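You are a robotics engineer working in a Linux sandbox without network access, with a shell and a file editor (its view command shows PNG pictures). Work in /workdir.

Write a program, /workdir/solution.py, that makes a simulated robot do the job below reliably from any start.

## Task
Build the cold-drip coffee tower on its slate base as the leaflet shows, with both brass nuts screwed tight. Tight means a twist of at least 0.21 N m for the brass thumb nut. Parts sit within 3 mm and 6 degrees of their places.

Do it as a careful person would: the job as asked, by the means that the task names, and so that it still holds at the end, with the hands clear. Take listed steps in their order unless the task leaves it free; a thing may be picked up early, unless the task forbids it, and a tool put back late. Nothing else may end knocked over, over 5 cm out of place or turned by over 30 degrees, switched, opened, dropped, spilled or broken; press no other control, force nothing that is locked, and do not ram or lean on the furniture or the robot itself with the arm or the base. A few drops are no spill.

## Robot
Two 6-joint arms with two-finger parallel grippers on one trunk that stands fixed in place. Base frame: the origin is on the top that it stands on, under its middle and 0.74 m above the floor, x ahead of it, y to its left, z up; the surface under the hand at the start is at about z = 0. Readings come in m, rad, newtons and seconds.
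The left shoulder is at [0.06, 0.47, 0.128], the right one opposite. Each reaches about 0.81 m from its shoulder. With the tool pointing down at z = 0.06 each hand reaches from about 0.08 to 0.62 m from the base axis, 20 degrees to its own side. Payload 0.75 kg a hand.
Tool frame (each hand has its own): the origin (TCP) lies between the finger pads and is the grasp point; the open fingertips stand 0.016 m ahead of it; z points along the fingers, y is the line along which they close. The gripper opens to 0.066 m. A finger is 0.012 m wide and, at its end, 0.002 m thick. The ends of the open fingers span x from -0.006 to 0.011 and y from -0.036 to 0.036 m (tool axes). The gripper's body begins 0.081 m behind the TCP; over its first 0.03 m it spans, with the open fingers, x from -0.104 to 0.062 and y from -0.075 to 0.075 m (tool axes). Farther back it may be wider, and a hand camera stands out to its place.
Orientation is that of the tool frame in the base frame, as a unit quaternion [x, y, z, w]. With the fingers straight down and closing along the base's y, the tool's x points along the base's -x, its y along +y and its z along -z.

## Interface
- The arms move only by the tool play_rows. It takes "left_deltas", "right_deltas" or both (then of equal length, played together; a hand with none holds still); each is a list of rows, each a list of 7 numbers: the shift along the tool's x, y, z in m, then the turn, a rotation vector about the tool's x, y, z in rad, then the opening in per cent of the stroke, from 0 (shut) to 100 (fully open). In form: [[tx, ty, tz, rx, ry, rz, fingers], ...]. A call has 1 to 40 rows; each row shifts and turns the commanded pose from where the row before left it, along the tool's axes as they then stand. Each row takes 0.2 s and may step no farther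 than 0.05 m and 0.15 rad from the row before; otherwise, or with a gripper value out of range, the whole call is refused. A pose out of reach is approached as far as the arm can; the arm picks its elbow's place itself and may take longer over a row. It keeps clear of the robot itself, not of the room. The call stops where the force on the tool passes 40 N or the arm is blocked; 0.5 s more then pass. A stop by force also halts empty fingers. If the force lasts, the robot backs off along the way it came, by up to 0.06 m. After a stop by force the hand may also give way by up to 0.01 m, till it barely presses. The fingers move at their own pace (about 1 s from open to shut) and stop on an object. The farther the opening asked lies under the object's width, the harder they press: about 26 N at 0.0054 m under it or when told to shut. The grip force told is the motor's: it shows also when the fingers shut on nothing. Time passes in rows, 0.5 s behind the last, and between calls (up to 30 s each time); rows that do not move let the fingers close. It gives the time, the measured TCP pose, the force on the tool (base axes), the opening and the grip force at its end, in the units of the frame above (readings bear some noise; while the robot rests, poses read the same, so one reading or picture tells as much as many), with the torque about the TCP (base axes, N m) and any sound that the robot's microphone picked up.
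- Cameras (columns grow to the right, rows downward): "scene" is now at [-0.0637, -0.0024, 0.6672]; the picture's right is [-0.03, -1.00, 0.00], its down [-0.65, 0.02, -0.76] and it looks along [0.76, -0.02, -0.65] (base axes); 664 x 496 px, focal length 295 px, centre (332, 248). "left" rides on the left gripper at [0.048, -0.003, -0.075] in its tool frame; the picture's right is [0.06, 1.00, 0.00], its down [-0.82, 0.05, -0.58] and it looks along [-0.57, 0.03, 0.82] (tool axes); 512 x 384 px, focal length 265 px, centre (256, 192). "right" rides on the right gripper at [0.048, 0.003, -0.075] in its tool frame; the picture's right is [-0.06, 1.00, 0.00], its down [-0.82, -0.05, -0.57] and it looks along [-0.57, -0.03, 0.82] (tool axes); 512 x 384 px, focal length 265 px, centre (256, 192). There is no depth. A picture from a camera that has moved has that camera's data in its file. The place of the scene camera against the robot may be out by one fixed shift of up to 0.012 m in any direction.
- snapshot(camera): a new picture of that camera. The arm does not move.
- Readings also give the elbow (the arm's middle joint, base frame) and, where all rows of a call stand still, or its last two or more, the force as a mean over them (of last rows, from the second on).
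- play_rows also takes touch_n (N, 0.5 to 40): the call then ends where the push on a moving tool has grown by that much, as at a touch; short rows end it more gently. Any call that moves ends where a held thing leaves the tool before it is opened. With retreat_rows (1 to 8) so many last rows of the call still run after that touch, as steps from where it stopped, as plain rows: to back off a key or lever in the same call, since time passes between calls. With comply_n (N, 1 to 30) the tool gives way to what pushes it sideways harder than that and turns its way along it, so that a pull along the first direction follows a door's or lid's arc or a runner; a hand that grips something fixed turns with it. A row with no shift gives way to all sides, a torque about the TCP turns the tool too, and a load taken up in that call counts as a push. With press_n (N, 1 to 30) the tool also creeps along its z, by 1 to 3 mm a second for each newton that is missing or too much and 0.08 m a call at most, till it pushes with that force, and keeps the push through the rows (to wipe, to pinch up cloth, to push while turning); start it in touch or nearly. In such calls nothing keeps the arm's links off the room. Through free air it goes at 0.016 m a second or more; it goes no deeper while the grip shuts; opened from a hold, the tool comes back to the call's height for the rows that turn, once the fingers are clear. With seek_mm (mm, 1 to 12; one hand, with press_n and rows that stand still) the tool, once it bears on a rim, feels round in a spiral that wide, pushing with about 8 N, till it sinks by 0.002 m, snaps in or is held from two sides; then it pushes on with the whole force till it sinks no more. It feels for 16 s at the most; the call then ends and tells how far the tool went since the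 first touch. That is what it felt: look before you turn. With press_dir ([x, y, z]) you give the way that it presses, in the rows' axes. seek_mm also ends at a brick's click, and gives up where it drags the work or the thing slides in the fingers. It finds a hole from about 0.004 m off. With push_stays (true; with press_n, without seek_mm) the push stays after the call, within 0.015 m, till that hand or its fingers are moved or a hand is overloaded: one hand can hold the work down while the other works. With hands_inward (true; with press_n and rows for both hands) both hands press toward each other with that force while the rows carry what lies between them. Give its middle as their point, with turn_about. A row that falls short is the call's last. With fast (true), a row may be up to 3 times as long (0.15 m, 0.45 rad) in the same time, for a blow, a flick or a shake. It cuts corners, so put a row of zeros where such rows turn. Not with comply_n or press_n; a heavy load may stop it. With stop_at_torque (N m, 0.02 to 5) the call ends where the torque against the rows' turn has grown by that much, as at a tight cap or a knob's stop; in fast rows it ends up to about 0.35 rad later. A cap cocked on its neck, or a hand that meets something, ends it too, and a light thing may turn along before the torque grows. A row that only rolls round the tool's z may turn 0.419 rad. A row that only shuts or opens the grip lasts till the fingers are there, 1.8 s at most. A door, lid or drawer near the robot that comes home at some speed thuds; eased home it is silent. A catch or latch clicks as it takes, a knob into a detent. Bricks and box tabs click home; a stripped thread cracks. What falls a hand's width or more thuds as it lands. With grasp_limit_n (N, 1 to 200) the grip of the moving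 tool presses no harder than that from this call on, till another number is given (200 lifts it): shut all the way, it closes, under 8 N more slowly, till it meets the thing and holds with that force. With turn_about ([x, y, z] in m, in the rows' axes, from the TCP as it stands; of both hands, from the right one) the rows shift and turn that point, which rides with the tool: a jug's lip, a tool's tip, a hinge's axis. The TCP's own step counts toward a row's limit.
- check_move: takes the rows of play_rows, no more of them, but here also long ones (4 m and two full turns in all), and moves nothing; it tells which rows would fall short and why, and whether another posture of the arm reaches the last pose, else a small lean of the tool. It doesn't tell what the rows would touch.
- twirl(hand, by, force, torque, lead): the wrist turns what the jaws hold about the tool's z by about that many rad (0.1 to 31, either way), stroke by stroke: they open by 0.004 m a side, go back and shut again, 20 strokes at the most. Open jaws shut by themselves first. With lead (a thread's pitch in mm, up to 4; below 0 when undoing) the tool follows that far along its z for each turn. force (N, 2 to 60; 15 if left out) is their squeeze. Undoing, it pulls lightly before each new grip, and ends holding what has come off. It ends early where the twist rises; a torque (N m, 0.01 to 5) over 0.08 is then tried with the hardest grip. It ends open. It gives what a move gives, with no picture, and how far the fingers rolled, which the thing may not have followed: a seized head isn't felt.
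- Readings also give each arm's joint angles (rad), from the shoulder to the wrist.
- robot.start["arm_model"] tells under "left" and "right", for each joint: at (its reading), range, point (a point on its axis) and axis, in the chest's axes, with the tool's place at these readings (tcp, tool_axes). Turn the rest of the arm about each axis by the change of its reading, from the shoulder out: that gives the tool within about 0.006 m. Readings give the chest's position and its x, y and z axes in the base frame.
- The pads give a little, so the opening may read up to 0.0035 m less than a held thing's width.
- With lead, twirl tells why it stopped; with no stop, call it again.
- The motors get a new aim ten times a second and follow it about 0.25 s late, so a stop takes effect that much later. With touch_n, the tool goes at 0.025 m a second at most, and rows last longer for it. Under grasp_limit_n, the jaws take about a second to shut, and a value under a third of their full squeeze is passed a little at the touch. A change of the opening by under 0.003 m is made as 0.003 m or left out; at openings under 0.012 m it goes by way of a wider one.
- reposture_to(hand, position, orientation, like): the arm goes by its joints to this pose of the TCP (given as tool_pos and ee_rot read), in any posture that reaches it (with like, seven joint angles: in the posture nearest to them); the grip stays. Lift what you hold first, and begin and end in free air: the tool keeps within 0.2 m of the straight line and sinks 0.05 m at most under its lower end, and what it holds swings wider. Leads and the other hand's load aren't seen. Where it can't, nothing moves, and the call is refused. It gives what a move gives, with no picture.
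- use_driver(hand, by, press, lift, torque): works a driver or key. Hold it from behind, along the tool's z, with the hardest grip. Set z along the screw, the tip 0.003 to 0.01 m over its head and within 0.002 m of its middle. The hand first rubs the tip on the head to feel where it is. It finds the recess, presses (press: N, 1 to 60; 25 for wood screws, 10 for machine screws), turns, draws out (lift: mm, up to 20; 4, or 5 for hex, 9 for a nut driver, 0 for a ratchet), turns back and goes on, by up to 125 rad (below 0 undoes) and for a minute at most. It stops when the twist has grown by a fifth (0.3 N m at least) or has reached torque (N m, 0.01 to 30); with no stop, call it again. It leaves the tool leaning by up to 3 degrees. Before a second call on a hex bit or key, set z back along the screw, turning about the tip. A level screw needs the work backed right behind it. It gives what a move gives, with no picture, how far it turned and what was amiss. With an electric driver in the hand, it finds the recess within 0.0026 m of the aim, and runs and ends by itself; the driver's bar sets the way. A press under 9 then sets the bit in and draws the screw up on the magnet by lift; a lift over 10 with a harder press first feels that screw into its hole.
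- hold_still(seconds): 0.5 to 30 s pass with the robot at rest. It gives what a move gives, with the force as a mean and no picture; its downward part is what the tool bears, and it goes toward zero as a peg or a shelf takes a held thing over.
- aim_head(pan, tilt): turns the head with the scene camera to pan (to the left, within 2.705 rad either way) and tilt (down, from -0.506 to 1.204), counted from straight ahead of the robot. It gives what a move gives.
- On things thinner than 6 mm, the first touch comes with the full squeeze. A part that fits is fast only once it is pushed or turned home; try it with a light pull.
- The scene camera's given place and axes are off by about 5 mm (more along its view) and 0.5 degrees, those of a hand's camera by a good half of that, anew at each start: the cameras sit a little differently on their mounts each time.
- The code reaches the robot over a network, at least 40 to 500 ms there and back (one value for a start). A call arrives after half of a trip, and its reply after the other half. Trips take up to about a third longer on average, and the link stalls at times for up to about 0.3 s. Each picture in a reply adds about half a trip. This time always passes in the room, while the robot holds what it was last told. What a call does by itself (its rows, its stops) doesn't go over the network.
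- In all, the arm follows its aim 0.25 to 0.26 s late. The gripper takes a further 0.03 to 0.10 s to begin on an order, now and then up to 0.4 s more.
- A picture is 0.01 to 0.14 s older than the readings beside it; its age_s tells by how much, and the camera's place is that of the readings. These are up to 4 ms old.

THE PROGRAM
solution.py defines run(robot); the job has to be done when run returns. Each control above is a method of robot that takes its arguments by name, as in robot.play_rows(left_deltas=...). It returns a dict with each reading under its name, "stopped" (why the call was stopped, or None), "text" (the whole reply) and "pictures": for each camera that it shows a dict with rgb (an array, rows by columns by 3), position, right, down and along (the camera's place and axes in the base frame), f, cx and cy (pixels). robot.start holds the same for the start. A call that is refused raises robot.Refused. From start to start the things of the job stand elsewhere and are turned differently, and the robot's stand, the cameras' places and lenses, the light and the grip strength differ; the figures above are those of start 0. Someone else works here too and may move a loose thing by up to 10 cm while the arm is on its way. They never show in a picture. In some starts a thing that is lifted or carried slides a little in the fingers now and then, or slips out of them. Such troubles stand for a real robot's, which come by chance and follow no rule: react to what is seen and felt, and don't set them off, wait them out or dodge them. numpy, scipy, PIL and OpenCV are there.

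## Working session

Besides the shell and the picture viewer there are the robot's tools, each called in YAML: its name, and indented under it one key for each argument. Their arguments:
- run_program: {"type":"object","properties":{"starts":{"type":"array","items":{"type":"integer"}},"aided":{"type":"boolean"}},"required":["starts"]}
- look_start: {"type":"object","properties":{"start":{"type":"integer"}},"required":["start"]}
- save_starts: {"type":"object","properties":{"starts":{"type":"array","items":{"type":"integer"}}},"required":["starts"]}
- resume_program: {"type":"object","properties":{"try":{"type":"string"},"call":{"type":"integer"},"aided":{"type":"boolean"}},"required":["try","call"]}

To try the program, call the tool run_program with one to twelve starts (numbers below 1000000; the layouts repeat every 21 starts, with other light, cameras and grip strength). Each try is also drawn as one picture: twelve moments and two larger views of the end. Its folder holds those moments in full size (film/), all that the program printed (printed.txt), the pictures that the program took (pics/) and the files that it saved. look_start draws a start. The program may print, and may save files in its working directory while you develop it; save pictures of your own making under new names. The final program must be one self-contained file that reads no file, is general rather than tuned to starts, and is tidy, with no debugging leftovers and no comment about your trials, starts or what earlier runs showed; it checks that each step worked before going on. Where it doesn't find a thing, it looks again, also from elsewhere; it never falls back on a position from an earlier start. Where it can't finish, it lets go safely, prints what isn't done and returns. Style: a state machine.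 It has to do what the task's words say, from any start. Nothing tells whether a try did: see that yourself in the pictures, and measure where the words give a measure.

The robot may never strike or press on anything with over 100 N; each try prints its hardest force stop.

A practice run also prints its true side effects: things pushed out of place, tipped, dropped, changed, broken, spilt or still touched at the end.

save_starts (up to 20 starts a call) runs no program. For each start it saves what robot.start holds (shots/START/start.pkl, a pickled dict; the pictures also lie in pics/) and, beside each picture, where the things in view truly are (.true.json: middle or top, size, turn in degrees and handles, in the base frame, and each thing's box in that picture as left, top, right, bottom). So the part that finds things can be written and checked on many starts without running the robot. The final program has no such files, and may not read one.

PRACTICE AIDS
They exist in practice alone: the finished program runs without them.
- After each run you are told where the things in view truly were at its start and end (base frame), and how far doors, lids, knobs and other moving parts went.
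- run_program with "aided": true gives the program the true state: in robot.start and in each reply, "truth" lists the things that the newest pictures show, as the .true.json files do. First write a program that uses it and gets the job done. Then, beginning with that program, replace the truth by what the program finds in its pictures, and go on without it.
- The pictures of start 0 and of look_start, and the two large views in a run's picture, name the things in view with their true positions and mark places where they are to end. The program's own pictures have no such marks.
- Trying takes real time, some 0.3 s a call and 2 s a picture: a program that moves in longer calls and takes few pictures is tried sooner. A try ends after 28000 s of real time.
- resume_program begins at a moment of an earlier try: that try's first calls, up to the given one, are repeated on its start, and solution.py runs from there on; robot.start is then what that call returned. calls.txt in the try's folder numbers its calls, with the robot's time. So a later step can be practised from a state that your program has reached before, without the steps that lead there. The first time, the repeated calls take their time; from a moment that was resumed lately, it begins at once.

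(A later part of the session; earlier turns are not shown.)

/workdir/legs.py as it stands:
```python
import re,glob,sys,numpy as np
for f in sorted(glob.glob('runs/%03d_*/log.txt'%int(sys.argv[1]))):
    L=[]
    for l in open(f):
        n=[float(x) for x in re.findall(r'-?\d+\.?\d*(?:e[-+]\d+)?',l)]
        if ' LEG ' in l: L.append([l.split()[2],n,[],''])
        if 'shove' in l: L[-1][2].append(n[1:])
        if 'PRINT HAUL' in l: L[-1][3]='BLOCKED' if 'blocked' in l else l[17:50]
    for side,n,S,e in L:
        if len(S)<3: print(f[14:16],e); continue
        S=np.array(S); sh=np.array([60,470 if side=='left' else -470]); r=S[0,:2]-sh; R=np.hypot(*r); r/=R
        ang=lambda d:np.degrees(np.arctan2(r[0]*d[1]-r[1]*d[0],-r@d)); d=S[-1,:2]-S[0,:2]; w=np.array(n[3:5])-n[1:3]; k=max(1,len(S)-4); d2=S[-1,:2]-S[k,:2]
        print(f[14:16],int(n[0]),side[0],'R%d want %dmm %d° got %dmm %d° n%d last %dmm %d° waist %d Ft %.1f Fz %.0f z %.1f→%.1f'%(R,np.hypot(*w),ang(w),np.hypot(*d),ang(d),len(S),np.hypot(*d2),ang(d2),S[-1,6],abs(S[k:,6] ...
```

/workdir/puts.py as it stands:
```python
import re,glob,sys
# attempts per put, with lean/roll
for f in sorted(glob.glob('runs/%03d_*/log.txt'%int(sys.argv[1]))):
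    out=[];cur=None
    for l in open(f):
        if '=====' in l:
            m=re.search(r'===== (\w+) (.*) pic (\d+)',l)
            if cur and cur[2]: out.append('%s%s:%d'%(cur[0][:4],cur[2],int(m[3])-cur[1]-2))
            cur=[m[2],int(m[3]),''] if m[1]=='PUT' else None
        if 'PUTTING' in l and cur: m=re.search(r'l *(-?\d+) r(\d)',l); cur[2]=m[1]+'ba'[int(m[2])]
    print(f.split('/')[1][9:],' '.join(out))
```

```bash
cd /workdir && export OMP_NUM_THREADS=1; python3 puts.py 31; ls runs | tail -30; cat lg.sh; ./lg.sh 34 29 140 232 "nudge" 210
```

```text
21 post66a:1 post74a:2 cara49a:1 funn56b:1 wide39b:1 beak50a:1 siev50a:1 spre32a:1 narr44b:1 nut44a:-1 nut49b:1 nut32a:1 drip51a:1 glob50a:1 stop48a:1
22 post5b:1 post84b:3 post65a:1 cara44a:1
24 post66a:1 post57a:1 cara62b:1 funn42a:1 funn41a:1
26 post75a:1 post65a:1 cara50a:1 funn63b:1 wide45b:1 beak74a:1 siev42a:1 spre32a:1 narr44b:1 nut38a:1 nut33a:1 drip38a:-2 drip29a:1 drip56a:1 glob43a:1 stop49a:1
31 post65a:1 post74a:2 cara48a:1 funn41b:1 wide32b:1 beak49a:1 siev50a:1 spre40a:1 narr34b:1 nut37a:1 nut51a:1 drip39a:1 glob51a:1 stop49a:1
33 post65a:1 post65a:1 cara44a:1 funn49a:1 wide54b:7 wide59b:7 wide59b:7
35 post5a:1 post57a:2 post75a:1 cara50a:1 funn56b:1 wide50b:-1 wide66b:-1 wide55b:1 beak50a:1 siev50a:1 spre32a:1 narr9b:1 narr35a:1 nut20a:1 nut33a:1 drip75a:1
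39 post65a:1 post74a:1 cara57a:1 funn33a:1 funn46a:1
026_start16
026_start19
027_start0
027_start12
027_start4
027_start5
027_start7
027_start9
028_start5
029_start5
030_start5
031_start21
031_start22
031_start24
031_start26
031_start31
031_start33
031_start35
031_start39
032_start24
033_start24
034_start23
034_start25
034_start27
034_start28
034_start29
034_start43
034_start45
034_start56
034_start60
#!/bin/bash
# lg.sh RUN START FROM TO [exclude-regex] [width]
awk -v a=$3 -v b=$4 '$1>=a && $1<=b' runs/$(printf %03d $1)_start$2/log.txt | grep -Ev "${5:-xxxx}" | sed 's/  */ /g' | cut -c1-${6:-170}
 144 grip 0.0 -> 19.1 force 23.2
 146 fit 34 sup 0.71 len 668 | 0.71 post tilt 89.8 err [-0.3 -0. 0.3] ttilt 90 grasp [-0.6 -0.1 -0.1 0. 0. 0.6]
 146 fit 34 sup 0.30 len 722 | 0.30 post tilt 158.0 err [14.4 3. 10.1] ttilt 90 grasp [-0.3 0.1 0. -1.1 -4.3 0.5]
 146 fit 34 sup 0.29 len 695 | 0.29 post tilt 162.9 err [12.8 3.1 11.1] ttilt 90 grasp [ 0.3 0.3 -1.1 0.5 -4.9 0.1]
 146 fit 34 sup 0.85 len 367
 146 fit 34 sup 0.87 len 1802
 146 ===== PUT post pic 34 t 490 cpu 157
 146 PUTTING 0.9 b 17 l 66 r1 q3 1.42 q4 -1.62 q5 0.58
 148 fit 35 sup 0.75 len 664 | 0.75 post tilt 1.1 err [0.4 0.1 0.3] ttilt 1 grasp [-0.6 0. 0.8 0.3 -0.2 0.6]
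 148 fit 35 sup 0.73 len 659 | 0.73 post tilt 1.1 err [0.3 0.1 0.4] ttilt 1 grasp [ 0.1 0.1 0.8 0.2 -0.1 -0.1]
 148 fit 35 sup 0.73 len 664 | 0.73 post tilt 1.1 err [0.4 0.1 0.4] ttilt 1 grasp [-0. -0. 0. -0. -0. 0.]
 148 fit 35 sup 0.91 len 367
 148 fit 35 sup 0.76 len 804 | 0.77 base tilt 0.0 err [-0. -0.4 0.2] ttilt 0
 148 audit 35
 150 LOOKOUT -0.89 0.42
 151 fit 36 sup 0.79 len 660 | 0.79 post tilt 0.6 err [0.7 0.4 0.2] ttilt 1 grasp [-0.5 0. 0.6 0.4 -0.3 0.4]
 151 fit 36 sup 0.79 len 660 | 0.79 post tilt 0.6 err [0.8 0.4 0.1] ttilt 1 grasp [ 0. -0. -0.1 0.2 -0.1 -0.1]
 151 fit 36 sup 0.79 len 660 | 0.79 post tilt 0.6 err [0.7 0.4 0.1] ttilt 1 grasp [ 0. -0. 0. 0.1 0. -0. ]
 151 fit 36 sup 0.92 len 367
 151 fit 36 sup 0.73 len 675 | 0.73 base tilt 0.0 err [-0. -0.4 0.2] ttilt 0
 152 fit 37 sup 0.81 len 557
 152 fit 37 sup 0.83 len 1904 | 0.88 base tilt 0.0 err [ 0.3 -1. 0.2] ttilt 0
 152 fit 37 sup 0.77 len 720 | 0.77 post tilt 0.9 err [ 0. -0.2 0.7] ttilt 1 grasp SIDE [-0.4 0.4 -0.3 -2.6 -0.3 1.4]
 152 fit 37 sup 0.77 len 720 | 0.77 post tilt 0.5 err [ 0. -0.3 1. ] ttilt 1 grasp SIDE [-1.6 0.4 0.8 -2.8 0.1 1.3]
 152 fit 37 sup 0.78 len 719 | 0.78 post tilt 0.6 err [ 0.1 -0.5 0.9] ttilt 1 grasp SIDE [-0.2 0.2 0. -0.9 -0. 0.4]
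 158 LOWER miss [ 0.3 0.6 -0.1 0.3 -1.3 -0.3] z 25.1 F [1.3 2.9 0.5] lead [ 1. 14.6 5.3 -7.4 4.4 6.9]
 159 LOWER miss [-0.6 -0.6 -4.2 -0.1 -1. -0.9] z 24.1 F [0.7 1.6 3.7] lead [-2.3 17. 8.8 2.2 -2.8 2.7]
 160 LOWER miss [-2.4 -2.3 -9.2 -0.9 -0.3 -1.5] z 24.2 F [2.5 2. 7.9] lead [ -3.9 19.9 12.5 22. -6.8 -12.3]
 162 fit 38 sup 0.80 len 660 | 0.80 post tilt 1.2 err [ 1. -0.2 0.2] ttilt 1 grasp [-0.3 -0. 0.4 0.1 -1.7 0.1]
 162 fit 38 sup 0.80 len 651 | 0.80 post tilt 1.3 err [ 1.1 -0.2 0.2] ttilt 1 grasp [ 0.1 -0.3 -1.2 2.1 -1.5 -1. ]
 162 fit 38 sup 0.81 len 656 | 0.81 post tilt 1.2 err [ 1. -0.2 0.2] ttilt 1 grasp [ 0. -0. -0.1 0.5 0. -0.2]
 162 fit 38 sup 0.92 len 365
 162 fit 38 sup 0.72 len 701 | 0.64 base tilt 0.0 err [ 0.2 -0.7 0.2] ttilt 0
 163 fit 39 sup 0.78 len 557
 163 fit 39 sup 0.82 len 1908 | 0.87 base tilt 0.0 err [ 0.3 -1. 0.2] ttilt 0
 163 fit 39 sup 0.73 len 717 | 0.73 post tilt 1.8 err [ 0.3 -1.1 0.5] ttilt 1 grasp SIDE [-0.4 0.5 -0.4 -2.9 -1.7 0.2]
 163 fit 39 sup 0.74 len 717 | 0.74 post tilt 1.8 err [ 0.3 -1. 0.4] ttilt 1 grasp SIDE [-0.2 0.5 -0.8 -3.1 -0. -0. ]
 163 fit 39 sup 0.75 len 716 | 0.75 post tilt 1.8 err [ 0.4 -1.4 0.5] ttilt 1 grasp SIDE [ 0.1 0.2 -0. -1. 0. 0.4]
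 167 LOWER miss [-0.4 -0.5 -2.8 -0.3 -0.5 -0.8] z 26.9 F [-1.2 -0.4 4.5] lead [ -2.9 15.6 5. 14.8 -4.1 -10.8]
 168 LOWER miss [-2.1 -1.4 -7.8 -1. -0.1 -1. ] z 26.8 F [1.1 2.8 5.4] lead [ -4.3 18.4 11.4 15.9 -11.5 -11.3]
 169 LOWER miss [-3.1 -2. -9.8 -1.4 0.3 -1.3] z 26.7 F [2.1 3.1 6.9] lead [ -3. 20. 13.2 20.5 -9.5 -14.4]
 171 fit 40 sup 0.81 len 662 | 0.81 post tilt 1.9 err [ 0.7 0.5 -0.3] ttilt 2 grasp [-0.3 -0. 0.6 0.2 -3.2 -0.2]
 171 fit 40 sup 0.80 len 667 | 0.80 post tilt 1.9 err [ 0.8 0.5 -0.3] ttilt 2 grasp [ 0.2 -0.5 1.1 2.3 2.5 0.1]
 171 fit 40 sup 0.81 len 662 | 0.81 post tilt 1.9 err [ 0.8 0.5 -0.4] ttilt 2 grasp [-0.1 -0. 0.1 0.7 0. -0.2]
 171 fit 40 sup 0.90 len 365
 171 fit 40 sup 0.71 len 641 | 0.66 base tilt 0.0 err [ 0.1 -0.5 0.2] ttilt 0
 172 fit 41 sup 0.80 len 557
 172 fit 41 sup 0.82 len 1886 | 0.86 base tilt 0.0 err [ 0.2 -0.9 0.2] ttilt 0
 172 fit 41 sup 0.71 len 723 | 0.71 post tilt 1.5 err [-0.1 -0.8 0.4] ttilt 2 grasp SIDE [ 0.2 0.6 -0.7 -2.7 -3.1 0.1]
 172 fit 41 sup 0.72 len 732 | 0.72 post tilt 1.6 err [-0.1 -0.9 1.5] ttilt 2 grasp SIDE [-0.5 0.6 0.1 -2.6 0.2 0.9]
 172 fit 41 sup 0.75 len 733 | 0.75 post tilt 1.9 err [ 0.1 -1.6 1.5] ttilt 2 grasp SIDE [-0. 0.5 -0. -0.8 0.1 0.8]
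 174 LOWER miss [ 0.8 0.3 -1.7 -0.4 -0.5 -0.7] z 29.4 F [1.4 2.4 1.8] lead [ -5.7 15.6 1.9 10.4 -11.8 -11. ]
 175 LOWER miss [-0.4 0.6 -2.5 -0.5 -0.6 -1.2] z 25.2 F [-0.7 0.1 1.2] lead [-3.7 14.7 7.5 2.5 -8.8 3.5]
 176 LOWER miss [-2.7 0. -6.6 -1.4 -0.8 -1.5] z 24.3 F [0.4 2. 5.2] lead [ 2.6 19.1 12.5 0.4 1.1 1.1]
 177 LOWER miss [-3.4 -0.3 -9.8 -1.8 -0.5 -1.6] z 24.1 F [0.4 1.5 8.4] lead [ 3.9 21.9 15.2 -2.7 -3.9 3.4]
 179 fit 42 sup 0.78 len 675 | 0.78 post tilt 2.0 err [ 0.7 -0.5 0.1] ttilt 2 grasp [ 0.1 -0. 0.4 -0.3 -4.9 0.1]
 179 fit 42 sup 0.75 len 646 | 0.75 post tilt 1.0 err [ 1. -0.4 0.1] ttilt 2 grasp [ 0.4 -0.5 -2.3 1.9 -4.5 0.1]
 179 fit 42 sup 0.78 len 675 | 0.78 post tilt 2.0 err [ 0.7 -0.5 0.1] ttilt 2 grasp [-0.2 0. -0.5 0.3 -1.4 -0.1]
 179 fit 42 sup 0.91 len 367
 179 fit 42 sup 0.69 len 582 | 0.63 base tilt 0.0 err [-0.3 -0.6 0.2] ttilt 0
 180 fit 43 sup 0.81 len 557
 180 fit 43 sup 0.82 len 1898 | 0.87 base tilt 0.0 err [ 0.2 -0.9 0.2] ttilt 0
 180 fit 43 sup 0.76 len 723 | 0.76 post tilt 1.8 err [ 0. -1.4 1.6] ttilt 2 grasp SIDE [ 0.9 0.4 -0.8 -2.7 -4.7 0.9]
 180 fit 43 sup 0.79 len 729 | 0.79 post tilt 2.0 err [ 0. -1.5 2.2] ttilt 2 grasp SIDE [-0.5 0.4 0.4 -2.5 0.3 1.4]
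 180 fit 43 sup 0.80 len 725 | 0.80 post tilt 2.2 err [ 0.1 -1.8 2.2] ttilt 2 grasp SIDE [ 0. 0.2 -0. -1.1 0. 0.6]
 186 LOWER miss [-1.2 -1.5 -2.1 -0.2 -0. -0.6] z 28.0 F [1.1 3. 6.4] lead [-3. 10.2 12.2 8. -4.5 -1.9]
 187 LOWER miss [-2.1 -2.5 -7.1 -0.5 0.3 -0.9] z 28.0 F [-1.7 -1.9 6.9] lead [ -5.3 15. 15. 12. -10.2 -1.6]
 188 LOWER miss [ -3.5 -3.5 -10. -0.7 0.7 -1.3] z 28.0 F [-0.2 1.6 7. ] lead [-4.5 16. 19. 20.7 -9.2 -4.1]
 190 fit 44 sup 0.80 len 672 | 0.80 post tilt 0.8 err [ 0.9 -0.8 0.5] ttilt 1 grasp [ 0.1 0. 0.4 0.4 -5.2 -0. ]
 190 fit 44 sup 0.78 len 678 | 0.78 post tilt 0.7 err [ 0.8 -0.9 0.7] ttilt 1 grasp [-0.6 -0.3 1. 1.5 -0.5 -0.4]
 190 fit 44 sup 0.79 len 672 | 0.79 post tilt 0.7 err [ 0.9 -0.8 0.6] ttilt 1 grasp [-0.1 -0.1 0.1 1.1 -0. -0.3]
 190 fit 44 sup 0.92 len 364
 190 fit 44 sup 0.73 len 591 | 0.73 base tilt 0.0 err [-0.2 -0.4 0.2] ttilt 0
 191 fit 45 sup 0.78 len 557
 191 fit 45 sup 0.82 len 1888 | 0.87 base tilt 0.0 err [ 0.2 -0.8 0.2] ttilt 0
 191 fit 45 sup 0.75 len 714 | 0.75 post tilt 1.4 err [-0.1 -1.4 0.9] ttilt 1 grasp SIDE [ 0.1 0.3 -0.8 -2.7 -5.1 -0.5]
 191 fit 45 sup 0.77 len 731 | 0.77 post tilt 0.7 err [-0.1 -2.1 2.3] ttilt 1 grasp SIDE [-0.5 0.5 0.2 -2.3 0.5 1.1]
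 191 fit 45 sup 0.78 len 731 | 0.78 post tilt 0.9 err [ 0. -2.4 2.4] ttilt 1 grasp SIDE [ 0. 0.2 -0. -1.1 0. 0.7]
 194 LOWER miss [ 0.6 0.2 -1. 0.5 -0.4 0.3] z 26.8 F [-0.6 -2.1 3.4] lead [ -4.1 13. 8.4 -11.4 -6.4 12.5]
 195 LOWER miss [-1.4 -0.9 -6.4 -0.2 -0.4 -0.6] z 27.2 F [3.1 5.2 4.5] lead [-2. 19.1 9.9 6.1 -3.3 1. ]
 196 LOWER miss [-3.2 -1.3 -9.7 -0.8 -0. -1.3] z 26.9 F [1.7 3.6 6.6] lead [ -1.3 21.2 10.5 24.4 -7.2 -11.8]
 198 fit 46 sup 0.81 len 662 | 0.81 post tilt 2.4 err [ 0.8 -0.7 -0.2] ttilt 2 grasp [ 0.2 0. 0.5 0.8 -6.6 0. ]
 198 fit 46 sup 0.78 len 671 | 0.78 post tilt 2.4 err [ 1.3 -0.6 -0.6] ttilt 2 grasp [ 1.6 -0.1 -0.4 2. 6.2 1.2]
 198 fit 46 sup 0.80 len 671 | 0.80 post tilt 2.4 err [ 1. -0.6 -0.4] ttilt 2 grasp [ 0.1 -0.1 -0.3 0.9 0.1 -0.2]
 198 fit 46 sup 0.89 len 367
 198 fit 46 sup 0.74 len 511 | 0.71 base tilt 0.0 err [-0.1 -0.4 0.2] ttilt 0
 199 fit 47 sup 0.79 len 557
 199 fit 47 sup 0.82 len 1881 | 0.87 base tilt 0.0 err [ 0.2 -0.8 0.2] ttilt 0
 199 fit 47 sup 0.74 len 737 | 0.74 post tilt 1.4 err [-0.2 -1.8 0. ] ttilt 2 grasp SIDE [ 0.1 0.4 -0.8 -2.3 -6.3 -0. ]
 199 fit 47 sup 0.76 len 731 | 0.76 post tilt 2.5 err [-0.2 -2.3 1.6] ttilt 2 grasp SIDE [ 1.3 0.5 0. -2.2 0.5 1.2]
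 199 fit 47 sup 0.77 len 713 | 0.77 post tilt 2.7 err [-0.1 -2.6 1.7] ttilt 2 grasp SIDE [ 0.1 0.2 -0. -1.3 0.1 0.6]
 205 LOWER miss [ 0.2 0.6 -1.8 -0.7 -0.2 -0.7] z 29.4 F [0.9 1.7 1.7] lead [ -4.3 15.1 2.9 3.7 -11.8 -5.4]
 206 LOWER miss [ 0.2 1.2 -2. -0.9 -0.8 -1.1] z 24.6 F [-1.2 -2. 2.7] lead [-3.4 15.8 5.7 -7.9 -9.1 5.8]
 207 LOWER miss [-0.9 0.5 -6.2 -1. -0.6 -1.7] z 23.9 F [-4. -4.4 5.7] lead [-3.4 19.7 9. -5.1 -8.5 13.1]
 208 LOWER miss [-2.7 -0.3 -9.7 -1.7 -0.5 -2.1] z 23.6 F [-0.7 -0.9 6.8] lead [-1.1 22.3 11.7 5.9 -7.8 1.1]
 210 fit 48 sup 0.75 len 666 | 0.75 post tilt 1.2 err [ 1. -0.2 1. ] ttilt 2 grasp [ 0.9 -0. 0.8 0.3 -6.5 0.1]
 210 fit 48 sup 0.79 len 690 | 0.79 post tilt 2.4 err [ 1. -0.3 0.6] ttilt 2 grasp [ 0.4 -0.3 1.3 1.5 1.8 0.5]
 210 fit 48 sup 0.78 len 690 | 0.78 post tilt 2.4 err [ 1.1 -0.3 0.5] ttilt 2 grasp [-0. -0. 0.1 0.5 -0. -0.1]
 210 fit 48 sup 0.88 len 370
 210 fit 48 sup 0.72 len 498 | 0.70 base tilt 0.0 err [ 0.2 -0.9 0.2] ttilt 0
 211 fit 49 sup 0.78 len 557
 211 fit 49 sup 0.81 len 1892 | 0.86 base tilt 0.0 err [ 0.2 -0.7 0.2] ttilt 0
 211 fit 49 sup 0.38 len 741 | 0.38 post tilt 4.0 err [-1.8 -1. 1.5] ttilt 2 grasp SIDE [ 0.6 0. -1.2 1. -2.5 -1.5]
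 211 fit 49 sup 0.81 len 727 | 0.81 post tilt 2.1 err [-0.4 -1.2 2.4] ttilt 2 grasp SIDE [ 0.7 0.3 1.5 -2.9 -1.4 1.2]
 211 fit 49 sup 0.82 len 724 | 0.82 post tilt 2.2 err [-0.3 -1.4 2.4] ttilt 2 grasp SIDE [ 0. 0.1 0. -1.2 0. 0.5]
 217 LOWER miss [-0.7 -1.6 -3.2 -0.3 -0.1 -0.5] z 28.5 F [-0.1 0.7 3.7] lead [-3.5 13. 10.8 4. -5. -1.3]
 218 LOWER miss [-1.8 -2.9 -8. -0.7 -0.1 -1. ] z 28.3 F [2. 3.1 6. ] lead [-4.5 16.7 16.9 3.5 -7.1 2.2]
 219 LOWER miss [-2.3 -3.3 -9.9 -1. 0.2 -1.2] z 28.3 F [1.5 3.4 7.1] lead [ -4.8 18.8 15.1 15. -10.4 -7.3]
 221 fit 50 sup 0.80 len 682 | 0.80 post tilt 0.9 err [ 1.7 -0.5 -0. ] ttilt 1 grasp [-1. -0.1 2.2 1.9 -0.6 -0.9]
 221 fit 50 sup 0.79 len 685 | 0.79 post tilt 1.0 err [ 1.8 -0.5 -0.2] ttilt 1 grasp [ 0.8 -0.1 0.4 2.4 -0.7 -1.2]
 221 fit 50 sup 0.80 len 679 | 0.80 post tilt 0.9 err [ 1.7 -0.5 -0.1] ttilt 1 grasp [ 0.1 -0.1 -0.1 1.3 0. -0.2]
 221 fit 50 sup 0.88 len 367
 221 fit 50 sup 0.73 len 528 | 0.72 base tilt 0.0 err [-0.1 -0.7 0.2] ttilt 0
 222 fit 51 sup 0.79 len 557
 222 fit 51 sup 0.81 len 1853 | 0.86 base tilt 0.0 err [ 0.1 -0.8 0.2] ttilt 0
 222 fit 51 sup 0.76 len 732 | 0.76 post tilt 0.5 err [ 0.1 -1.7 1.9] ttilt 1 grasp SIDE [ 0.1 0.3 0. -0.3 -0. 0.5]
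 222 fit 51 sup 0.74 len 720 | 0.74 post tilt 0.4 err [ 0. -1.6 1.8] ttilt 1 grasp SIDE [ 1. 0.3 -0.1 -1.3 0.5 0.8]
 222 fit 51 sup 0.76 len 732 | 0.76 post tilt 0.5 err [ 0.1 -1.9 1.8] ttilt 1 grasp SIDE [ 0.1 0.2 -0. -0.6 0.1 0.5]
 224 LOWER miss [ 0.2 -0.2 -3.5 -0.1 -0.2 -0.3] z 28.6 F [0.6 1.6 4.4] lead [ -5.6 16.2 6.5 -2. -11.1 4.9]
 225 LOWER miss [-1. -0.8 -8.4 -0.5 -0.1 -0.9] z 28.4 F [-1.5 -1.6 7.7] lead [ -7.5 20. 10.8 -0.3 -17.7 9.8]
 226 LOWER miss [-0.9 -1.9 -7.4 -1.4 -0.3 -1.3] z 25.8 F [1.4 3.1 6.8] lead [ -5.3 18.8 8.7 12.6 -13.8 -13.1]
 227 LOWER miss [ -1.3 -2.5 -10. -1.7 -0.1 -1.6] z 25.8 F [2.3 3.1 6.9] lead [ -6.4 21.3 11.5 7. -15.1 -5.8]
 228 LOWER miss [ -1.7 -2.5 -10. -1.8 0.3 -1.7] z 25.8 F [-1.6 -0.4 7. ] lead [ -6. 20.7 11.2 11.5 -15.7 -9.1]
 230 PRINT PUT: the post does not go down
 230 ===== RECOVER post pic 51 t 670 cpu 166
 231 grip 76.0 -> 66.0 force 0.1
 232 grip 0.0 -> 19.0 force 23.8
```

```bash
cd /workdir && export OMP_NUM_THREADS=1; cat src/27_kinds*; python3 legs.py 34
```

```text
# ---------------------------------------------------------------- kinds of parts and how to hold them

PAD, TIP = np.array([[3.0, 0.0, 8.0], [8.3, 0.0, 15.8]]) * MM


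@dataclass(eq=False)
class Hold:
    local: np.ndarray  # the tool in the part's frame
    width: float
    cost: float = 0.0
    slack: float = 14 * MM

    @property
    def opening(self):
        return min(self.width + self.slack, FULL_OPEN)


def holds(spot, low, high, width, leans, cost=0.0, blind=0.0):
    """Holds across a band between two heights (mm), with the fingertips kept short of its far end.

    It costs blind more where the camera is on the low side and cannot look down on the part.
    """
    found = []
    for lean in np.array(leans) * DEG:
        tips = 2 + 8 * abs(np.cos(lean)) + 5.3 * abs(np.sin(lean))
        height = max((low + high) / 2, low + tips) if abs(lean) < 100 * DEG else min((low + high) / 2, high - tips)
        awkward = (max(0, min(abs(lean), np.pi - abs(lean)) - 35 * DEG) / (45 * DEG)) ** 2
        found += [Hold(frame(np.array([*spot, height]) * MM, tool_axes(0, lean, roll)) @ frame(-PAD), width * MM,
                       cost + awkward + extra) for roll, extra in ((0, blind), (np.pi, 0))]
    return found


def round_holds(low, high, width, cost=0.0):
    leans = (0, 12, 24, 33, 42, 50, 57, 62, 75, 90, 105, 120, 135, 150, 170)
    return holds((0, 0), low, high, width, leans, cost, 1.2)


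def also_snug(wide):
    """These holds, and the same with the jaws barely open, for tight corners."""
    return wide + [Hold(hold.local, hold.width, hold.cost + 0.8, 8 * MM) for hold in wide]


# The nut is turned from deeper between the pads, where the jaws can slip round it without losing it.
NUT_HOLDS = [Hold(shifted(hold.local, (6 * MM * hold.local[0, 2], 0, 0)), hold.width, slack=12 * MM)
             for hold in holds((0, 0), 3, 19, 27.8, (42, 50, 57, 64))]


@dataclass(eq=False)
class Kind:
    name: str
    solid: Solid
    colours: str
    holds: list = ()
    sink: float = 0.0  # how far it goes down into or over what takes it; none for what stays flat on the table
    folds: int = 24  # in how many turns about its z it looks the same; 24 stands for round

    @property
    def round(self):
        return self.folds == 24

    @property
    def rest(self):
        return rot_y(np.pi / 2) if self.name == "post" else np.eye(3)

    @property
    def spine(self):
        """The axis that comes to lie midway between the jaws."""
        return np.eye(3)[0 if self.folds == 2 else 2]

    @property
    def turns(self):
        return [frame(axes=rot_z(k * 2 * np.pi / self.folds)) for k in range(self.folds)]

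    def doubt(self, mm):
        """Standard deviations for the pose of such a thing whose place is known to about that many millimetres."""
        if not self.sink:
            return spread((mm, mm, 0), (0, 0, 0.6 * mm))
        return spread((mm, mm, mm / 2), mm * (1.2 if self.round else 0.5))


KINDS = {kind.name: kind for kind in (
    Kind("base", BASE, "slate", folds=2),
    Kind("frame board", FRAME_BOARD, "birch", folds=1),
    Kind("glassware board", GLASS_BOARD, "birch", folds=1),
    Kind("leaflet", LEAFLET, "china", folds=1),
    Kind("post", POST, "cherry", holds((0, 0), 70, 90, 19.6, (58, 66, 75, 85, 95, 110, 125), blind=4), 19 * MM, 4),
    Kind("wide shelf", WIDE_SHELF, "cherry", holds((-60, 0), -4, 10, 32, (25, 29, 32, 36, 40, 45))
         + holds((-60, 0), -4, 10, 32, (52,), blind=2) + holds((43, 0), -0.5, 10, 32, (10, 20, 30), 0.5), 104 * MM, 2),
    Kind("narrow shelf", NARROW_SHELF, "cherry", holds((-58, 0), -4, 10, 32, (10, 25, 35, 45, 55), 0.3)
         + holds((-35, 0), -0.5, 10, 32, (0, 12, 25, 35, 45)), 24 * MM, 2),
    Kind("carafe", CARAFE, "amber", round_holds(22, 41, 55.8) + round_holds(53, 63, 45.5, 1.5), 6 * MM),
    Kind("funnel", FUNNEL, "china", round_holds(15, 29.6, 52.2), 18 * MM),
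    Kind("beaker", BEAKER, "glass", round_holds(33, 45.5, 57.6), 33 * MM),
    Kind("sieve", SIEVE, "steel black china", round_holds(30.7, 39.7, 49.6), 31 * MM),
    Kind("spreader", SPREADER, "black", round_holds(11.5, 24, 14.8) + round_holds(1, 16, 43.8, 3), 8 * MM),
    Kind("nut", NUT, "brass", also_snug(round_holds(3, 19, 27.8)), 7 * MM),
    Kind("dripper", DRIPPER, "brass", also_snug(round_holds(29, 43.9, 35.4)), 29 * MM),
    Kind("globe", GLOBE, "blue", round_holds(28, 46, 55.4), 12 * MM),
    Kind("stopper", STOPPER, "cherry", round_holds(11.7, 24.3, 14.8) + round_holds(1, 16, 43.8, 3), 7 * MM))}


NUT_TRAVEL, NUT_PITCH, TIGHT = 7.4 * MM, 1.25 * MM, 0.21


class Step:
    """Where a part goes in the base's frame (mm), and the numbers of the earlier steps whose parts take it.

    A nut is set on higher up, from where it is screwed home.
    """

    def __init__(self, name, x, z, *under):
        self.kind, self.home, self.under = KINDS[name], frame((x * MM, 0, z * MM)), under
        self.thread = NUT_TRAVEL if name == "nut" else 0.0
        self.local = shifted(self.home, UP * self.thread)
        self.play = self.kind.doubt(0.2 if name in ("post", "nut") else 1)


# The leaflet's order.
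STEPS = [Step("post", POST_X, 26.2), Step("post", -POST_X, 26.2), Step("carafe", 0, 20.8), Step("funnel", 0, 68.2, 2),
         Step("wide shelf", 0, 126.8, 0, 1), Step("beaker", 0, 105.2, 4), Step("sieve", 0, 121, 5),
         Step("spreader", 0, 153.9, 6), Step("narrow shelf", 0, 206.8, 0, 1), Step("nut", POST_X, 216.6, 0),
         Step("nut", -POST_X, 216.6, 1), Step("dripper", 0, 189, 8), Step("globe", 0, 222, 11), Step("stopper", 0, 283, 12)]


23 45 r R570 want 81mm -101° got 14mm -144° n5 last 14mm -143° waist -61 Ft 3.0 Fz 10 z 21.7→25.4 yaw 95.0 
23 70 r R578 want 75mm -95° got 42mm -109° n9 last 31mm -97° waist -67 Ft 7.0 Fz 11 z 21.7→26.6 yaw 93.0 
23 98 r R594 want 45mm -84° got 54mm -90° n9 last 49mm -89° waist -48 Ft 6.3 Fz 9 z 21.8→23.6 yaw 83.0 
23 125 r R491 want 136mm 47° got 39mm 22° n7 last 21mm 32° waist 76 Ft 5.7 Fz 8 z 22.2→25.8 yaw 70.0 
23 152 r R460 want 105mm 55° got 28mm 30° n7 last 13mm 39° waist 87 Ft 7.3 Fz 9 z 22.5→25.6 yaw 61.0 the right arm fell short: stopped
23 181 r R440 want 84mm 63° got 20mm 38° n7 last 9mm 45° waist 90 Ft 8.2 Fz 9 z 22.8→25.5 yaw 54.0 the right arm fell short: stopped
25 48 r R598 want 162mm 59° got 30mm 24° n7 last 14mm 30° waist 81 Ft 4.4 Fz 7 z 21.8→25.5 yaw 66.0 
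25 74 r R578 want 158mm 72° got 31mm 96° n9 last 30mm 131° waist 60 Ft 7.1 Fz 10 z 22.2→24.3 yaw 61.0 
25 102 l R691 want 152mm -27° got 80mm -34° n15 last 36mm -18° waist -69 Ft 4.1 Fz 9 z 21.4→25.0 yaw 53.0 
25 139 l R632 want 78mm -26° got 46mm -38° n12 last 17mm -82° waist -54 Ft 5.9 Fz 9 z 21.3→24.8 yaw 31.0 
27 32 l R680 want 63mm -65° got 65mm -63° n11 last 56mm -56° waist -56 Ft 4.6 Fz 8 z 21.5→24.0 yaw 106.0 
28 45 r R604 want 63mm 25° got 68mm 27° n13 last 43mm 2° waist 9 Ft 2.1 Fz 9 z 20.8→23.4 yaw -15.0 
29 37 l R690 want 166mm -38° got 24mm -111° n9 last 30mm -143° waist -82 Ft 6.2 Fz 9 z 21.4→24.8 yaw 25.0 
29 66 l R696 want 142mm -31° got 65mm -36° n14 last 38mm -9° waist -72 Ft 4.4 Fz 10 z 22.6→26.4 yaw 28.0 
29 101 l R650 want 82mm -32° got 31mm -87° n9 last 35mm -127° waist -68 Ft 6.4 Fz 11 z 21.1→23.1 yaw 16.0 
43 32 r R628 want 129mm 34° got 87mm 31° n14 last 34mm 21° waist 47 Ft 5.1 Fz 10 z 21.0→25.2 yaw 117.0 
43 65 l R677 want 45mm -56° got 52mm -63° n10 last 44mm -72° waist -44 Ft 5.3 Fz 8 z 21.1→23.3 yaw 89.0 
45 32 l R624 want 158mm -69° got 63mm -47° n12 last 43mm -37° waist -77 Ft 6.4 Fz 9 z 21.8→25.3 yaw -21.0 
45 63 l R584 want 122mm -80° got 96mm -76° n17 last 30mm -93° waist -82 Ft 7.0 Fz 10 z 22.2→26.0 yaw -15.0 
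45 99 l R567 want 24mm -100° got 38mm -106° n9 last 31mm -100° waist -69 Ft 7.3 Fz 11 z 21.6→25.0 yaw 3.0 
56 40 l R542 want 161mm -80° got 30mm -108° n8 last 31mm -129° waist -63 Ft 6.9 Fz 11 z 21.4→22.9 yaw 99.0 
56 65 r R635 want 29mm -173° got 35mm -169° n5 last 35mm -169° waist 7 Ft 0.2 Fz 11 z 20.8→23.5 yaw 104.0 
56 89 l R554 want 198mm -86° got 38mm -74° n11 last 30mm -86° waist -47 Ft 5.8 Fz 10 z 21.1→25.7 yaw 114.0 
56 122 l R551 want 166mm -90° got 24mm -44° n7 last 17mm -49° waist -81 Ft 6.2 Fz 7 z 21.7→26.7 yaw 124.0 
56 147 l R539 want 154mm -95° got 44mm -120° n8 last 41mm -128° waist -40 Ft 6.7 Fz 9 z 22.0→27.3 yaw 128.0 
56 173 l R549 want 138mm -95° got 43mm -116° n8 last 42mm -121° waist -39 Ft 6.8 Fz 10 z 21.3→25.0 yaw 133.0 
56 202 r R633 want 100mm 103° got 12mm 156° n5 last 12mm 155° waist 58 Ft 2.4 Fz 11 z 21.2→24.7 yaw -37.0 
56 224 l R565 want 105mm -92° got 74mm -92° n12 last 22mm -123° waist -85 Ft 5.7 Fz 10 z 21.3→26.9 yaw -35.0 
56 258 l R568 want 35mm -102° got 48mm -102° n9 last 37mm -96° waist -52 Ft 7.0 Fz 11 z 21.8→25.0 yaw -13.0 
60 45 l R659 want 132mm -64° got 126mm -58° n21 last 20mm -29° waist -81 Ft 6.0 Fz 10 z 20.9→24.4 yaw -19.0 
60 84 r R614 want 82mm 105° got 12mm 156° n5 last 12mm 156° waist 59 Ft 2.5 Fz 11 z 20.7→24.6 yaw -4.0 
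60 107 l R603 want 17mm -110° got 11mm -154° n5 last 11mm -154° waist -60 Ft 2.6 Fz 10 z 21.1→24.5 yaw -1.0 
60 132 r R620 want 59mm 110° got 15mm 146° n6 last 12mm 144° waist 82 Ft 4.4 Fz 10 z 22.2→25.8 yaw 1.0 
```

```bash
cd /workdir && cat src/45_planning* src/47_siting*
```

```text
# ---------------------------------------------------------------- planning

LOOK_BACK = 70 * MM
HOVER = 7 * MM
LIFT = 50 * MM


def backed(pose, distance=LOOK_BACK):
    return pose @ frame((0, 0, -distance))


def strain(angles):
    """Grows as the wrist or the elbow comes straight and as joints near their limits."""
    nearness = np.exp(np.array([JOINT_LOW - angles, angles - JOINT_HIGH]) / (0.1, 0.05, 0.17, 0.3, 0.17, 0.1))
    return float((nearness * [(1, 1, 6, 1, 2, 1), (1, 1, 6, 1, 1, 1)]).sum() + 0.1 * angles[3] ** 2)


class Room:
    """How much room an arm, with its jaws that far open and perhaps a load, has among some things."""
    FAR = 30 * MM
    FOREARM_RADII = np.array([44, 44, 42, 30, 28, 28, 30, 42, 44, 44, 44, 44]) * MM

    def __init__(self, arm, things, opening, load=None):
        self.arm = arm
        self.things = [(thing.solid, inverse(thing.pose)) for thing in things]
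        self.centres = np.array([thing.centre for thing in things])
        self.radii = np.array([thing.solid.radius for thing in things])
        groups = [(GRIPPER.skin(13 * MM), 7 * MM)]
        for side, solid in FINGERS.items():
            tips, roots = solid.skin(3 * MM), solid.skin(8 * MM)
            groups += [(points + (0, side * opening / 2, 0), margin) for points, margin in
                       ((tips[tips[:, 2] > -10 * MM], 0), (roots[roots[:, 2] < -10 * MM], 2 * MM))]
        if load:
            groups.append((carry(load[1], load[0].skin(7 * MM)), 0))
        self.points = np.vstack([points for points, _ in groups])
        self.margins = np.concatenate([np.full(len(points), margin) for points, margin in groups] + [self.FOREARM_RADII])

    def gaps(self, angles):
        """The gap to the table and to each thing."""
        frames = self.arm.joints.frames(angles)
        points = np.vstack([carry(frames[5], self.points), np.linspace(frames[2][:3, 3], frames[3][:3, 3], 12)])
        near = cdist(self.centres, points) - self.margins < self.radii[:, None] + self.FAR
        return np.array([(points[:, 2] - self.margins).min()]
                        + [(solid.distance(carry(back, points[close])) - self.margins[close]).min()
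                           for (solid, back), close in zip(self.things, near) if close.any()])

    def crowding(self, angles):
        gaps = self.gaps(angles)
        return 3 * np.exp(-gaps / (3 * MM)).sum() + 0.3 * np.exp(-gaps / (10 * MM)).sum() if gaps.min() > -2 * MM else np.inf

    def route(self, goal):
        """Joint readings from here to the goal, if there is a way: up by the shoulder as little as will do, over and down."""
        start = self.arm.angles
        ends = [(angles, min(self.gaps(angles).min(), self.FAR)) for angles in (start, goal)]
        raises = (0, 0.1, 0.2, 0.35, 0.5, 0.75)

        @cache
        def leg(a, b, roomy):
            path = np.linspace(a, b, int(stride(np.array(a), b) / (12 * MM)) + 2)[1:]
            for angles in path[np.argsort(np.arange(len(path)) % 5)]:
                needed = min(roomy, *(min(gap, 0.6 * gap) - 1 * MM + 0.1 * stride(angles, end) for end, gap in ends))
                if self.gaps(angles).min() < needed:
                    return None
            return [*path[:-1][1::2], path[-1]]

        def raised(angles, by):
            return tuple(np.maximum(angles - (0, by, 0, 0, 0, 0), np.minimum(angles, JOINT_LOW)))

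        for roomy in (25 * MM, 12 * MM, 3 * MM):
            for first, last in sorted(product(raises, raises), key=sum):
                stops = [tuple(start), raised(start, first), raised(goal, last), tuple(goal)]
                legs = [(a, b, roomy) for a, b in zip(stops, stops[1:]) if a != b]
                if all(leg(*ends_of_leg) for ends_of_leg in legs[::2] + legs[1::2]):
                    return [angles for ends_of_leg in legs for angles in leg(*ends_of_leg)] or [goal]
        return None


class Visit:
    """A tool pose with the stages (pose, room) on the way to it and from it."""

    def __init__(self, arm, hold, pose, stages):
        self.arm, self.hold, self.pose, self.stages = arm, hold, pose, stages
        self.path = list(takewhile(lambda angles: angles is not None, (arm.solve(pose, 0) for pose, _ in stages)))
        smooth = len(self.path) == len(stages) and np.ptp(self.path, axis=0).max() < 1.5
        self.strain = max(map(strain, self.path)) if smooth else np.inf

    @cached_property
    def cost(self):
        return self.strain + max(room().crowding(angles) for angles, (_, room) in zip(self.path, self.stages))

    def swinging(self, angles):
        """Grows with the wrist's roll on the way from these joint angles, which tips the load over."""
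        change = angles - self.path[0]
        return 0.12 * (change[3] * np.cos(self.path[0][4]) + change[5]) ** 2


def cheapest(visits, limit=np.inf, extra=lambda visit: 0.0):
    best = None
    for visit in sorted(visits, key=lambda visit: visit.strain):
        if visit.strain < limit and visit.strain + extra(visit) < limit and visit.cost + extra(visit) < limit:
            best, limit = visit, visit.cost + extra(visit)
    return best


def viewpoints(room, point, distance):
    """Visits that have a point at that distance before the hand's camera, clear of the fingers."""
    aim = frame(-room.arm.camera.local[:3, 3] - distance * np.array([-0.32, 0, 0.95]))
    for bearing, lean, roll in product(range(0, 360, 20), range(-15, 110, 15), (0, 90, 155, -155, -90)):
        pose = frame(point, tool_axes(bearing * DEG, lean * DEG, roll * DEG)) @ aim
        if pose[2, 3] > 0.12:
            yield Visit(room.arm, None, pose, [(pose, lambda: room)])


class Place(Thing):
    """Where a part is to go, how far it sinks in there and what more will then stand round it."""

    def __init__(self, kind, pose, sink, around=()):
        super().__init__(kind, pose)
        self.sink, self.around, self.puttings = sink, list(around), {}


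class Seat(Place):
    """A step's place on the tower. It follows the base, and the parts that take it where these have strayed."""

    def __init__(self, base, step, built):
        super().__init__(step.kind, step.local, step.kind.sink)
        self.parent, self.thread = base, step.thread
        self.takers = [(built[k], inverse(STEPS[k].home) @ step.local) for k in step.under]

    @property
    def pose(self):
        ideal = self.outer @ self.local
        stray = sum((part.pose @ local - ideal)[:3, 3] / len(self.takers) for part, local in self.takers) * np.array([1, 1, 0])
        return shifted(ideal, unit(stray) * max(0.0, norm(stray) - 0.8 * MM))

    def has(self, part, depths=(0.0, 0.0)):
        """Whether the part sits here, or between two depths under here."""
        miss = part.centre - self.centre
        miss[2] += np.clip(-miss[2], *depths)
        askew = 0 if self.kind.round else wrap(heading(part.pose[:, 0]) - heading(self.pose[:, 0]), 2 * np.pi / self.kind.folds)
        return norm(miss) < 3 * MM and max(angle_between(part.pose[:3, 2], UP), abs(askew)) < 6 * DEG


@dataclass
class Way:
    cost: float = 16.0
    part: Thing = None
    taking: Visit = None
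    place: Place = None
    source: Place = None
    puts: int = 0


def clearings(things):
    """Level spots on the table or on a board, the roomiest and handiest first."""
    cell = 10 * MM
    xs, ys = np.arange(0.16, 0.68, cell), np.arange(-0.5, 0.5, cell)
    tops = np.pad(np.zeros((len(xs) - 2, len(ys) - 2)), 1, constant_values=1)
    for thing in things:
        points = carry(thing.pose, thing.solid.skin(8 * MM))
        cells = np.clip(np.round((points[:, :2] - (xs[0], ys[0])) / cell), 0, np.array(tops.shape) - 1).astype(int)
        np.maximum.at(tops, tuple(cells.T), points[:, 2])
    level = (cv2.morphologyEx(tops, cv2.MORPH_GRADIENT, np.ones((2, 2))) < 3 * MM) & (tops < 12 * MM)
    room = cv2.distanceTransform(level.astype(np.uint8), cv2.DIST_L2, 5) * cell
    reach = cdist(lattice(xs, ys), np.array(list(SHOULDERS.values()))[:, :2]).min(1).reshape(tops.shape)
    worth = (room > 30 * MM) * (1 + np.minimum(room, 70 * MM) - 0.1 * np.abs(reach - 0.42))
    while worth.any():
        x, y = np.unravel_index(worth.argmax(), worth.shape)
        yield np.array([xs[x], ys[y], tops[x, y]])
        cv2.circle(worth, (int(y), int(x)), 9, 0, -1)


class Planner:
    """Finds ways to take a part and to put it somewhere. It shuns tool poses like those that have failed."""

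    def __init__(self, arms, part, things, shunned=()):
        self.arms, self.part, self.kind, self.shunned = arms, part, part.kind, shunned
        self.others = [thing for thing in things if thing is not part]
        self.known_takings = {}

    def rooms(self, arm, hold, around, *more):
        """Makers of the room with open jaws, among more things, and of the room with the part in the hand."""
        return (cache(lambda: Room(arm, [*around, *more], hold.opening)),
                cache(lambda: Room(arm, around, hold.width, (self.kind.solid, inverse(hold.local)))))

    def visit(self, arm, hold, pose, stages):
        visit = Visit(arm, hold, pose, stages)
        visit.strain += 2.5 * sum(norm(step_between(pose, failed) / spread(25, 22)) < 1 for failed in self.shunned)
        return visit

    def takings(self, arm, hold, part):
        if (arm, hold, part) not in self.known_takings:
            empty, laden = self.rooms(arm, hold, self.others, part)
            poses = [part.pose @ turned_by @ hold.local for turned_by in self.kind.turns]
            visits = [self.visit(arm, hold, pose, [(pose, empty), (backed(pose, 20 * MM), empty), (backed(pose), empty),
                                                   (shifted(pose, UP * LIFT), laden)])
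                      for pose in poses if pose[2, 2] < 0.1 and abs(pose[2, 1]) < 0.45]
            self.known_takings[arm, hold, part] = [visit for visit in visits if visit.strain < Way.cost]
        return self.known_takings[arm, hold, part]

    def puttings(self, arm, hold, place):
        if (arm, hold) not in place.puttings:
            empty, laden = self.rooms(arm, hold, self.others + place.around)
            poses = [place.pose @ turned_by @ hold.local for turned_by in self.kind.turns]
            hovers = [shifted(pose, UP * (place.sink + HOVER)) for pose in poses]
            visits = [self.visit(arm, hold, pose, [(hover, laden), (pose, empty), (backed(hover), laden),
                                                   (backed(pose), empty), (shifted(pose, UP * place.sink / 2), empty)])
                      for pose, hover in zip(poses, hovers) if pose[2, 2] < 0.3 and abs(pose[2, 1]) < 0.3]
            place.puttings[arm, hold] = [visit for visit in visits if visit.strain < Way.cost]
        return place.puttings[arm, hold]

    def transfer(self, part, place, limit=Way.cost):
        """The best way to bring the part, as it lies there, to a place; one without a taking if none is under the limit."""
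        way = Way(limit)
        for hold, arm in product(sorted(self.kind.holds, key=lambda hold: hold.cost), self.arms):
            takings = self.takings(arm, hold, part) if hold.cost < way.cost else []
            easiest = cheapest(takings, way.cost - hold.cost)
            for side in (1, -1) if easiest else ():
                putting = cheapest([visit for visit in self.puttings(arm, hold, place) if side * visit.path[0][5] > 0],
                                   way.cost - hold.cost - easiest.cost)
                taking = putting and cheapest(takings, way.cost - hold.cost - putting.cost,
                                              lambda visit: putting.swinging(visit.path[0]))
                if taking:
                    way = Way(hold.cost + taking.cost + putting.cost + putting.swinging(taking.path[0]), part, taking, place)
        return way

    def rests(self, away=0.0):
        """Places at least that far off where the part could be set down, with what speaks against each."""
        kind = self.kind
        attitudes = [(0.0, rot_z(k * 45 * DEG) @ kind.rest) for k in range(1 if kind.round else 2 * kind.folds)]
        if kind.name in ("dripper", "globe"):
            attitudes = []
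        if kind.name in ("carafe", "beaker", "sieve", "nut", "dripper", "globe"):
            attitudes += [(2.0 * bool(attitudes), rot_z(k * 45 * DEG) @ rot_y(90 * DEG)) for k in range(8)]
        for spot in islice((spot for spot in clearings(self.others) if norm(spot - self.part.centre) > away), 14):
            for cost, axes in attitudes:
                rest = Place(kind, shifted(kind.solid.standing(spot, axes), UP * spot[2]), 8 * MM)
                if clearance(Thing(kind, shifted(rest.pose, UP * 5 * MM)), self.others) > 3 * MM:
                    yield cost, rest

    def relay(self, place, away=0.0):
        """The best way to set the part down so that it can be brought to its place from there, with the cost of both."""
        way = Way(2 * Way.cost)
        for cost, rest in self.rests(away):
            first = self.transfer(self.part, rest, min(Way.cost, way.cost - cost - 1.5))
            if first.taking:
                second = self.transfer(rest, place, min(Way.cost, way.cost - cost - first.cost))
                first.cost += cost + second.cost
                way = first if second.taking else way
        return way


def clearance(thing, others):
    points = carry(thing.pose, thing.solid.skin(8 * MM))
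    return min(other.solid.distance(carry(inverse(other.pose), points)).min() for other in others)


def steady_run(room, poses):
    """For each of a row of tool poses, whether the arm can work well there and go on smoothly to the next."""
    path = [room.arm.solve(pose, 0.05) for pose in poses]
    return [a is not None and b is not None and np.abs(a - b).max() < 0.35 and a[2] > 0.87 and strain(a) < 2
            and room.crowding(a) < 3 for a, b in zip(path, path[1:] + path[-1:])]


def leading(flags):
    return len(list(takewhile(bool, flags)))


def best_stroke(arms, nut, things):
    """The angle and the first visit of the widest sweep in which an arm can turn a nut that sits there."""
    found, step = [(0.0, None)], 6 * DEG
    for arm, hold in product(arms, NUT_HOLDS):
        room = Room(arm, things, hold.opening)
        poses = [frame(nut, rot_z(-k * step)) @ hold.local for k in range(-30, 30)]
        fine = steady_run(room, poses)
        for first in np.flatnonzero(fine):
            visit = Visit(arm, hold, poses[first], [(backed(poses[first], back * MM), lambda room=room: room)
                                                    for back in (0, 25, 70)])
            found.append((min(leading(fine[first + 1:]) * step, 140 * DEG), visit))
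    return next(pair for pair in best(found, len(found)) if not pair[1] or pair[1].cost < 6)


# ---------------------------------------------------------------- where to build: both arms must reach the tower's top

AT_SITE = 10 * MM
SOCKET, PIVOT = np.array([(POST_X, 0, 0), (125, 0, 0)]) * MM


def apart(pose, site):
    """How far a socket of the base lies from its place at a site."""
    return min(max(norm(carry(pose, end * SOCKET) - carry(site, flip * end * SOCKET)) for end in (1, -1)) for flip in (1, -1))


def towed(pose, end, goal):
    """The base's poses while it is drawn by the socket at one end, in an arc, till that end lies as at the goal.

    The base follows like a trailer with its axle at the other end's pivot.
    """
    hitch, target = carry(pose, end * SOCKET), carry(goal, end * SOCKET)
    for _ in range(3):
        axle, course = carry(pose, -end * PIVOT), []
        first = heading(hitch - axle), norm(hitch - axle)
        last = first[0] + wrap(heading(target - axle) - first[0]), norm(target - axle)
        arc = np.linspace(first, last, int(norm(target - hitch) / (4 * MM)) + 2)
        for point in [axle + compass(angle) * radius for angle, radius in arc]:
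            course.append(frame(point, rot_z(heading(end * (point - axle)))) @ frame(-end * SOCKET))
            axle = carry(course[-1], -end * PIVOT)
        target = target + 0.8 * (carry(goal, end * PIVOT) - carry(course[-1], end * PIVOT))
    return course


class Siting:
    """Weighs sites for the base, and finds how to walk it there end by end."""
    ROUNDS = (((0, 1, 4, 8), 14), ((9, 10), 8), ((2, 3), 8))  # the steps to weigh, and how many sites to keep then

    def __init__(self, arms, others):
        self.arms, self.others = arms, others
        points = np.vstack([carry(thing.pose, thing.solid.skin(8 * MM)) for thing in others])
        self.kerbs = points[(points[:, 2] < 30 * MM) & (np.abs(points[:, 1]) < 0.35)]
        self.planners, left = [], list(others)
        for step in STEPS:
            part = next((thing for thing in left if thing.kind is step.kind), None)
            left = [thing for thing in left if thing is not part]
            self.planners.append(part and Planner(arms, part, left))
        self.sites = []
        for x, yaw in product((0.41, 0.43, 0.45, 0.47, 0.5), (12, 20, 30, 60, 68, 76, 85)):
            row = [frame((x, y, 0), rot_z(yaw * DEG)) for y in np.arange(-0.15, 0.16, 0.015)]
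            site = max(row, key=lambda site: min(self.gap(site), 25 * MM) - 0.15 * abs(site[1, 3]))
            self.sites += [(0.0, site)] * int(self.gap(site) > 8 * MM)
        for numbers, kept in self.ROUNDS:
            self.sites = best([(worth + self.worth(site, numbers), site) for worth, site in self.sites], kept)

    def gap(self, site):
        return BASE.distance(carry(inverse(site), self.kerbs)).min()

    def worth(self, site, numbers):
        """The less, the harder these steps would be at a site."""
        tower, cost = [Thing(KINDS["base"], site)] + [Thing(step.kind, site @ step.home) for step in STEPS], 0.0
        for number in numbers:
            planner, part, built = self.planners[number], tower[number + 1], tower[:number + 1]
            if part.kind.name == "nut":
                cost += 6 / (0.12 + best_stroke(self.arms, part.pose[:3, 3] + UP * NUT_TRAVEL / 2, self.others + built)[0])
            elif planner:
                way = planner.transfer(planner.part, Place(part.kind, part.pose, part.kind.sink, built), 12)
                cost += way.cost + 0.6 * max(0, way.cost - 7) ** 2 if way.taking else 30
        return -cost

    def legs(self, pose, goal, end, more):
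        """The cost of the whole walk and the socket's course, for each leg that it may begin with."""
        for share in (1, 0.7, 0.4)[:1 + more]:
            stages = towed(pose, end, nudged(pose, step_between(pose, goal) * share))
            course = [carry(stage, end * SOCKET) + UP * BASE_TOP * MM for stage in stages]
            if len(course) > 5 and cdist(course, list(SHOULDERS.values())).max(0).min() < 0.72:
                cost = 1 + len(course) / 20 + 8 * np.exp(-min(map(self.gap, stages[:0:-3])) / (8 * MM))
                rests = self.legs(stages[-1], goal, -end, more - 1) if more and apart(stages[-1], goal) > AT_SITE else []
                yield cost + min([1.5 * (apart(stages[-1], goal) / AT_SITE) ** 2] + [rest for rest, _ in rests]), course

    def hitches(self, course):
        """Visits that put the shut fingertips over the start of a course and can follow it."""
        for room, aside in product([Room(arm, self.others, 0) for arm in self.arms], (0, -25, 25)):
            axes = tool_axes(heading(course[len(course) // 2] - SHOULDERS[room.arm.side]) + aside * DEG, 40 * DEG)
            poses = [frame(point + UP * 4 * MM, axes) @ frame(-TIP) for point in course]
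            stages = [(pose, lambda room=room: room) for pose in (poses[0], backed(poses[0]), *poses[::-4])]
            yield Visit(room.arm, Hold(None, 0, slack=0), poses[0], stages)

    def next_leg(self, pose, margin):
        """A visit and a course toward a site that is worth that much more than this pose, or None."""
        least = sum(self.worth(pose, numbers) for numbers, _ in self.ROUNDS) + margin
        walks = [(worth - 0.4 * cost, course) for worth, site in self.sites if worth > least
                 for turned_by, end in product(KINDS["base"].turns, (1, -1))
                 for cost, course in self.legs(pose, site @ turned_by, end, 2) if cost < 22 and worth - 0.4 * cost > least]
        options = ((cheapest(self.hitches(course), 4), course) for _, course in best(walks, len(walks)))
        return next((option for option in options if option[0]), None)
```

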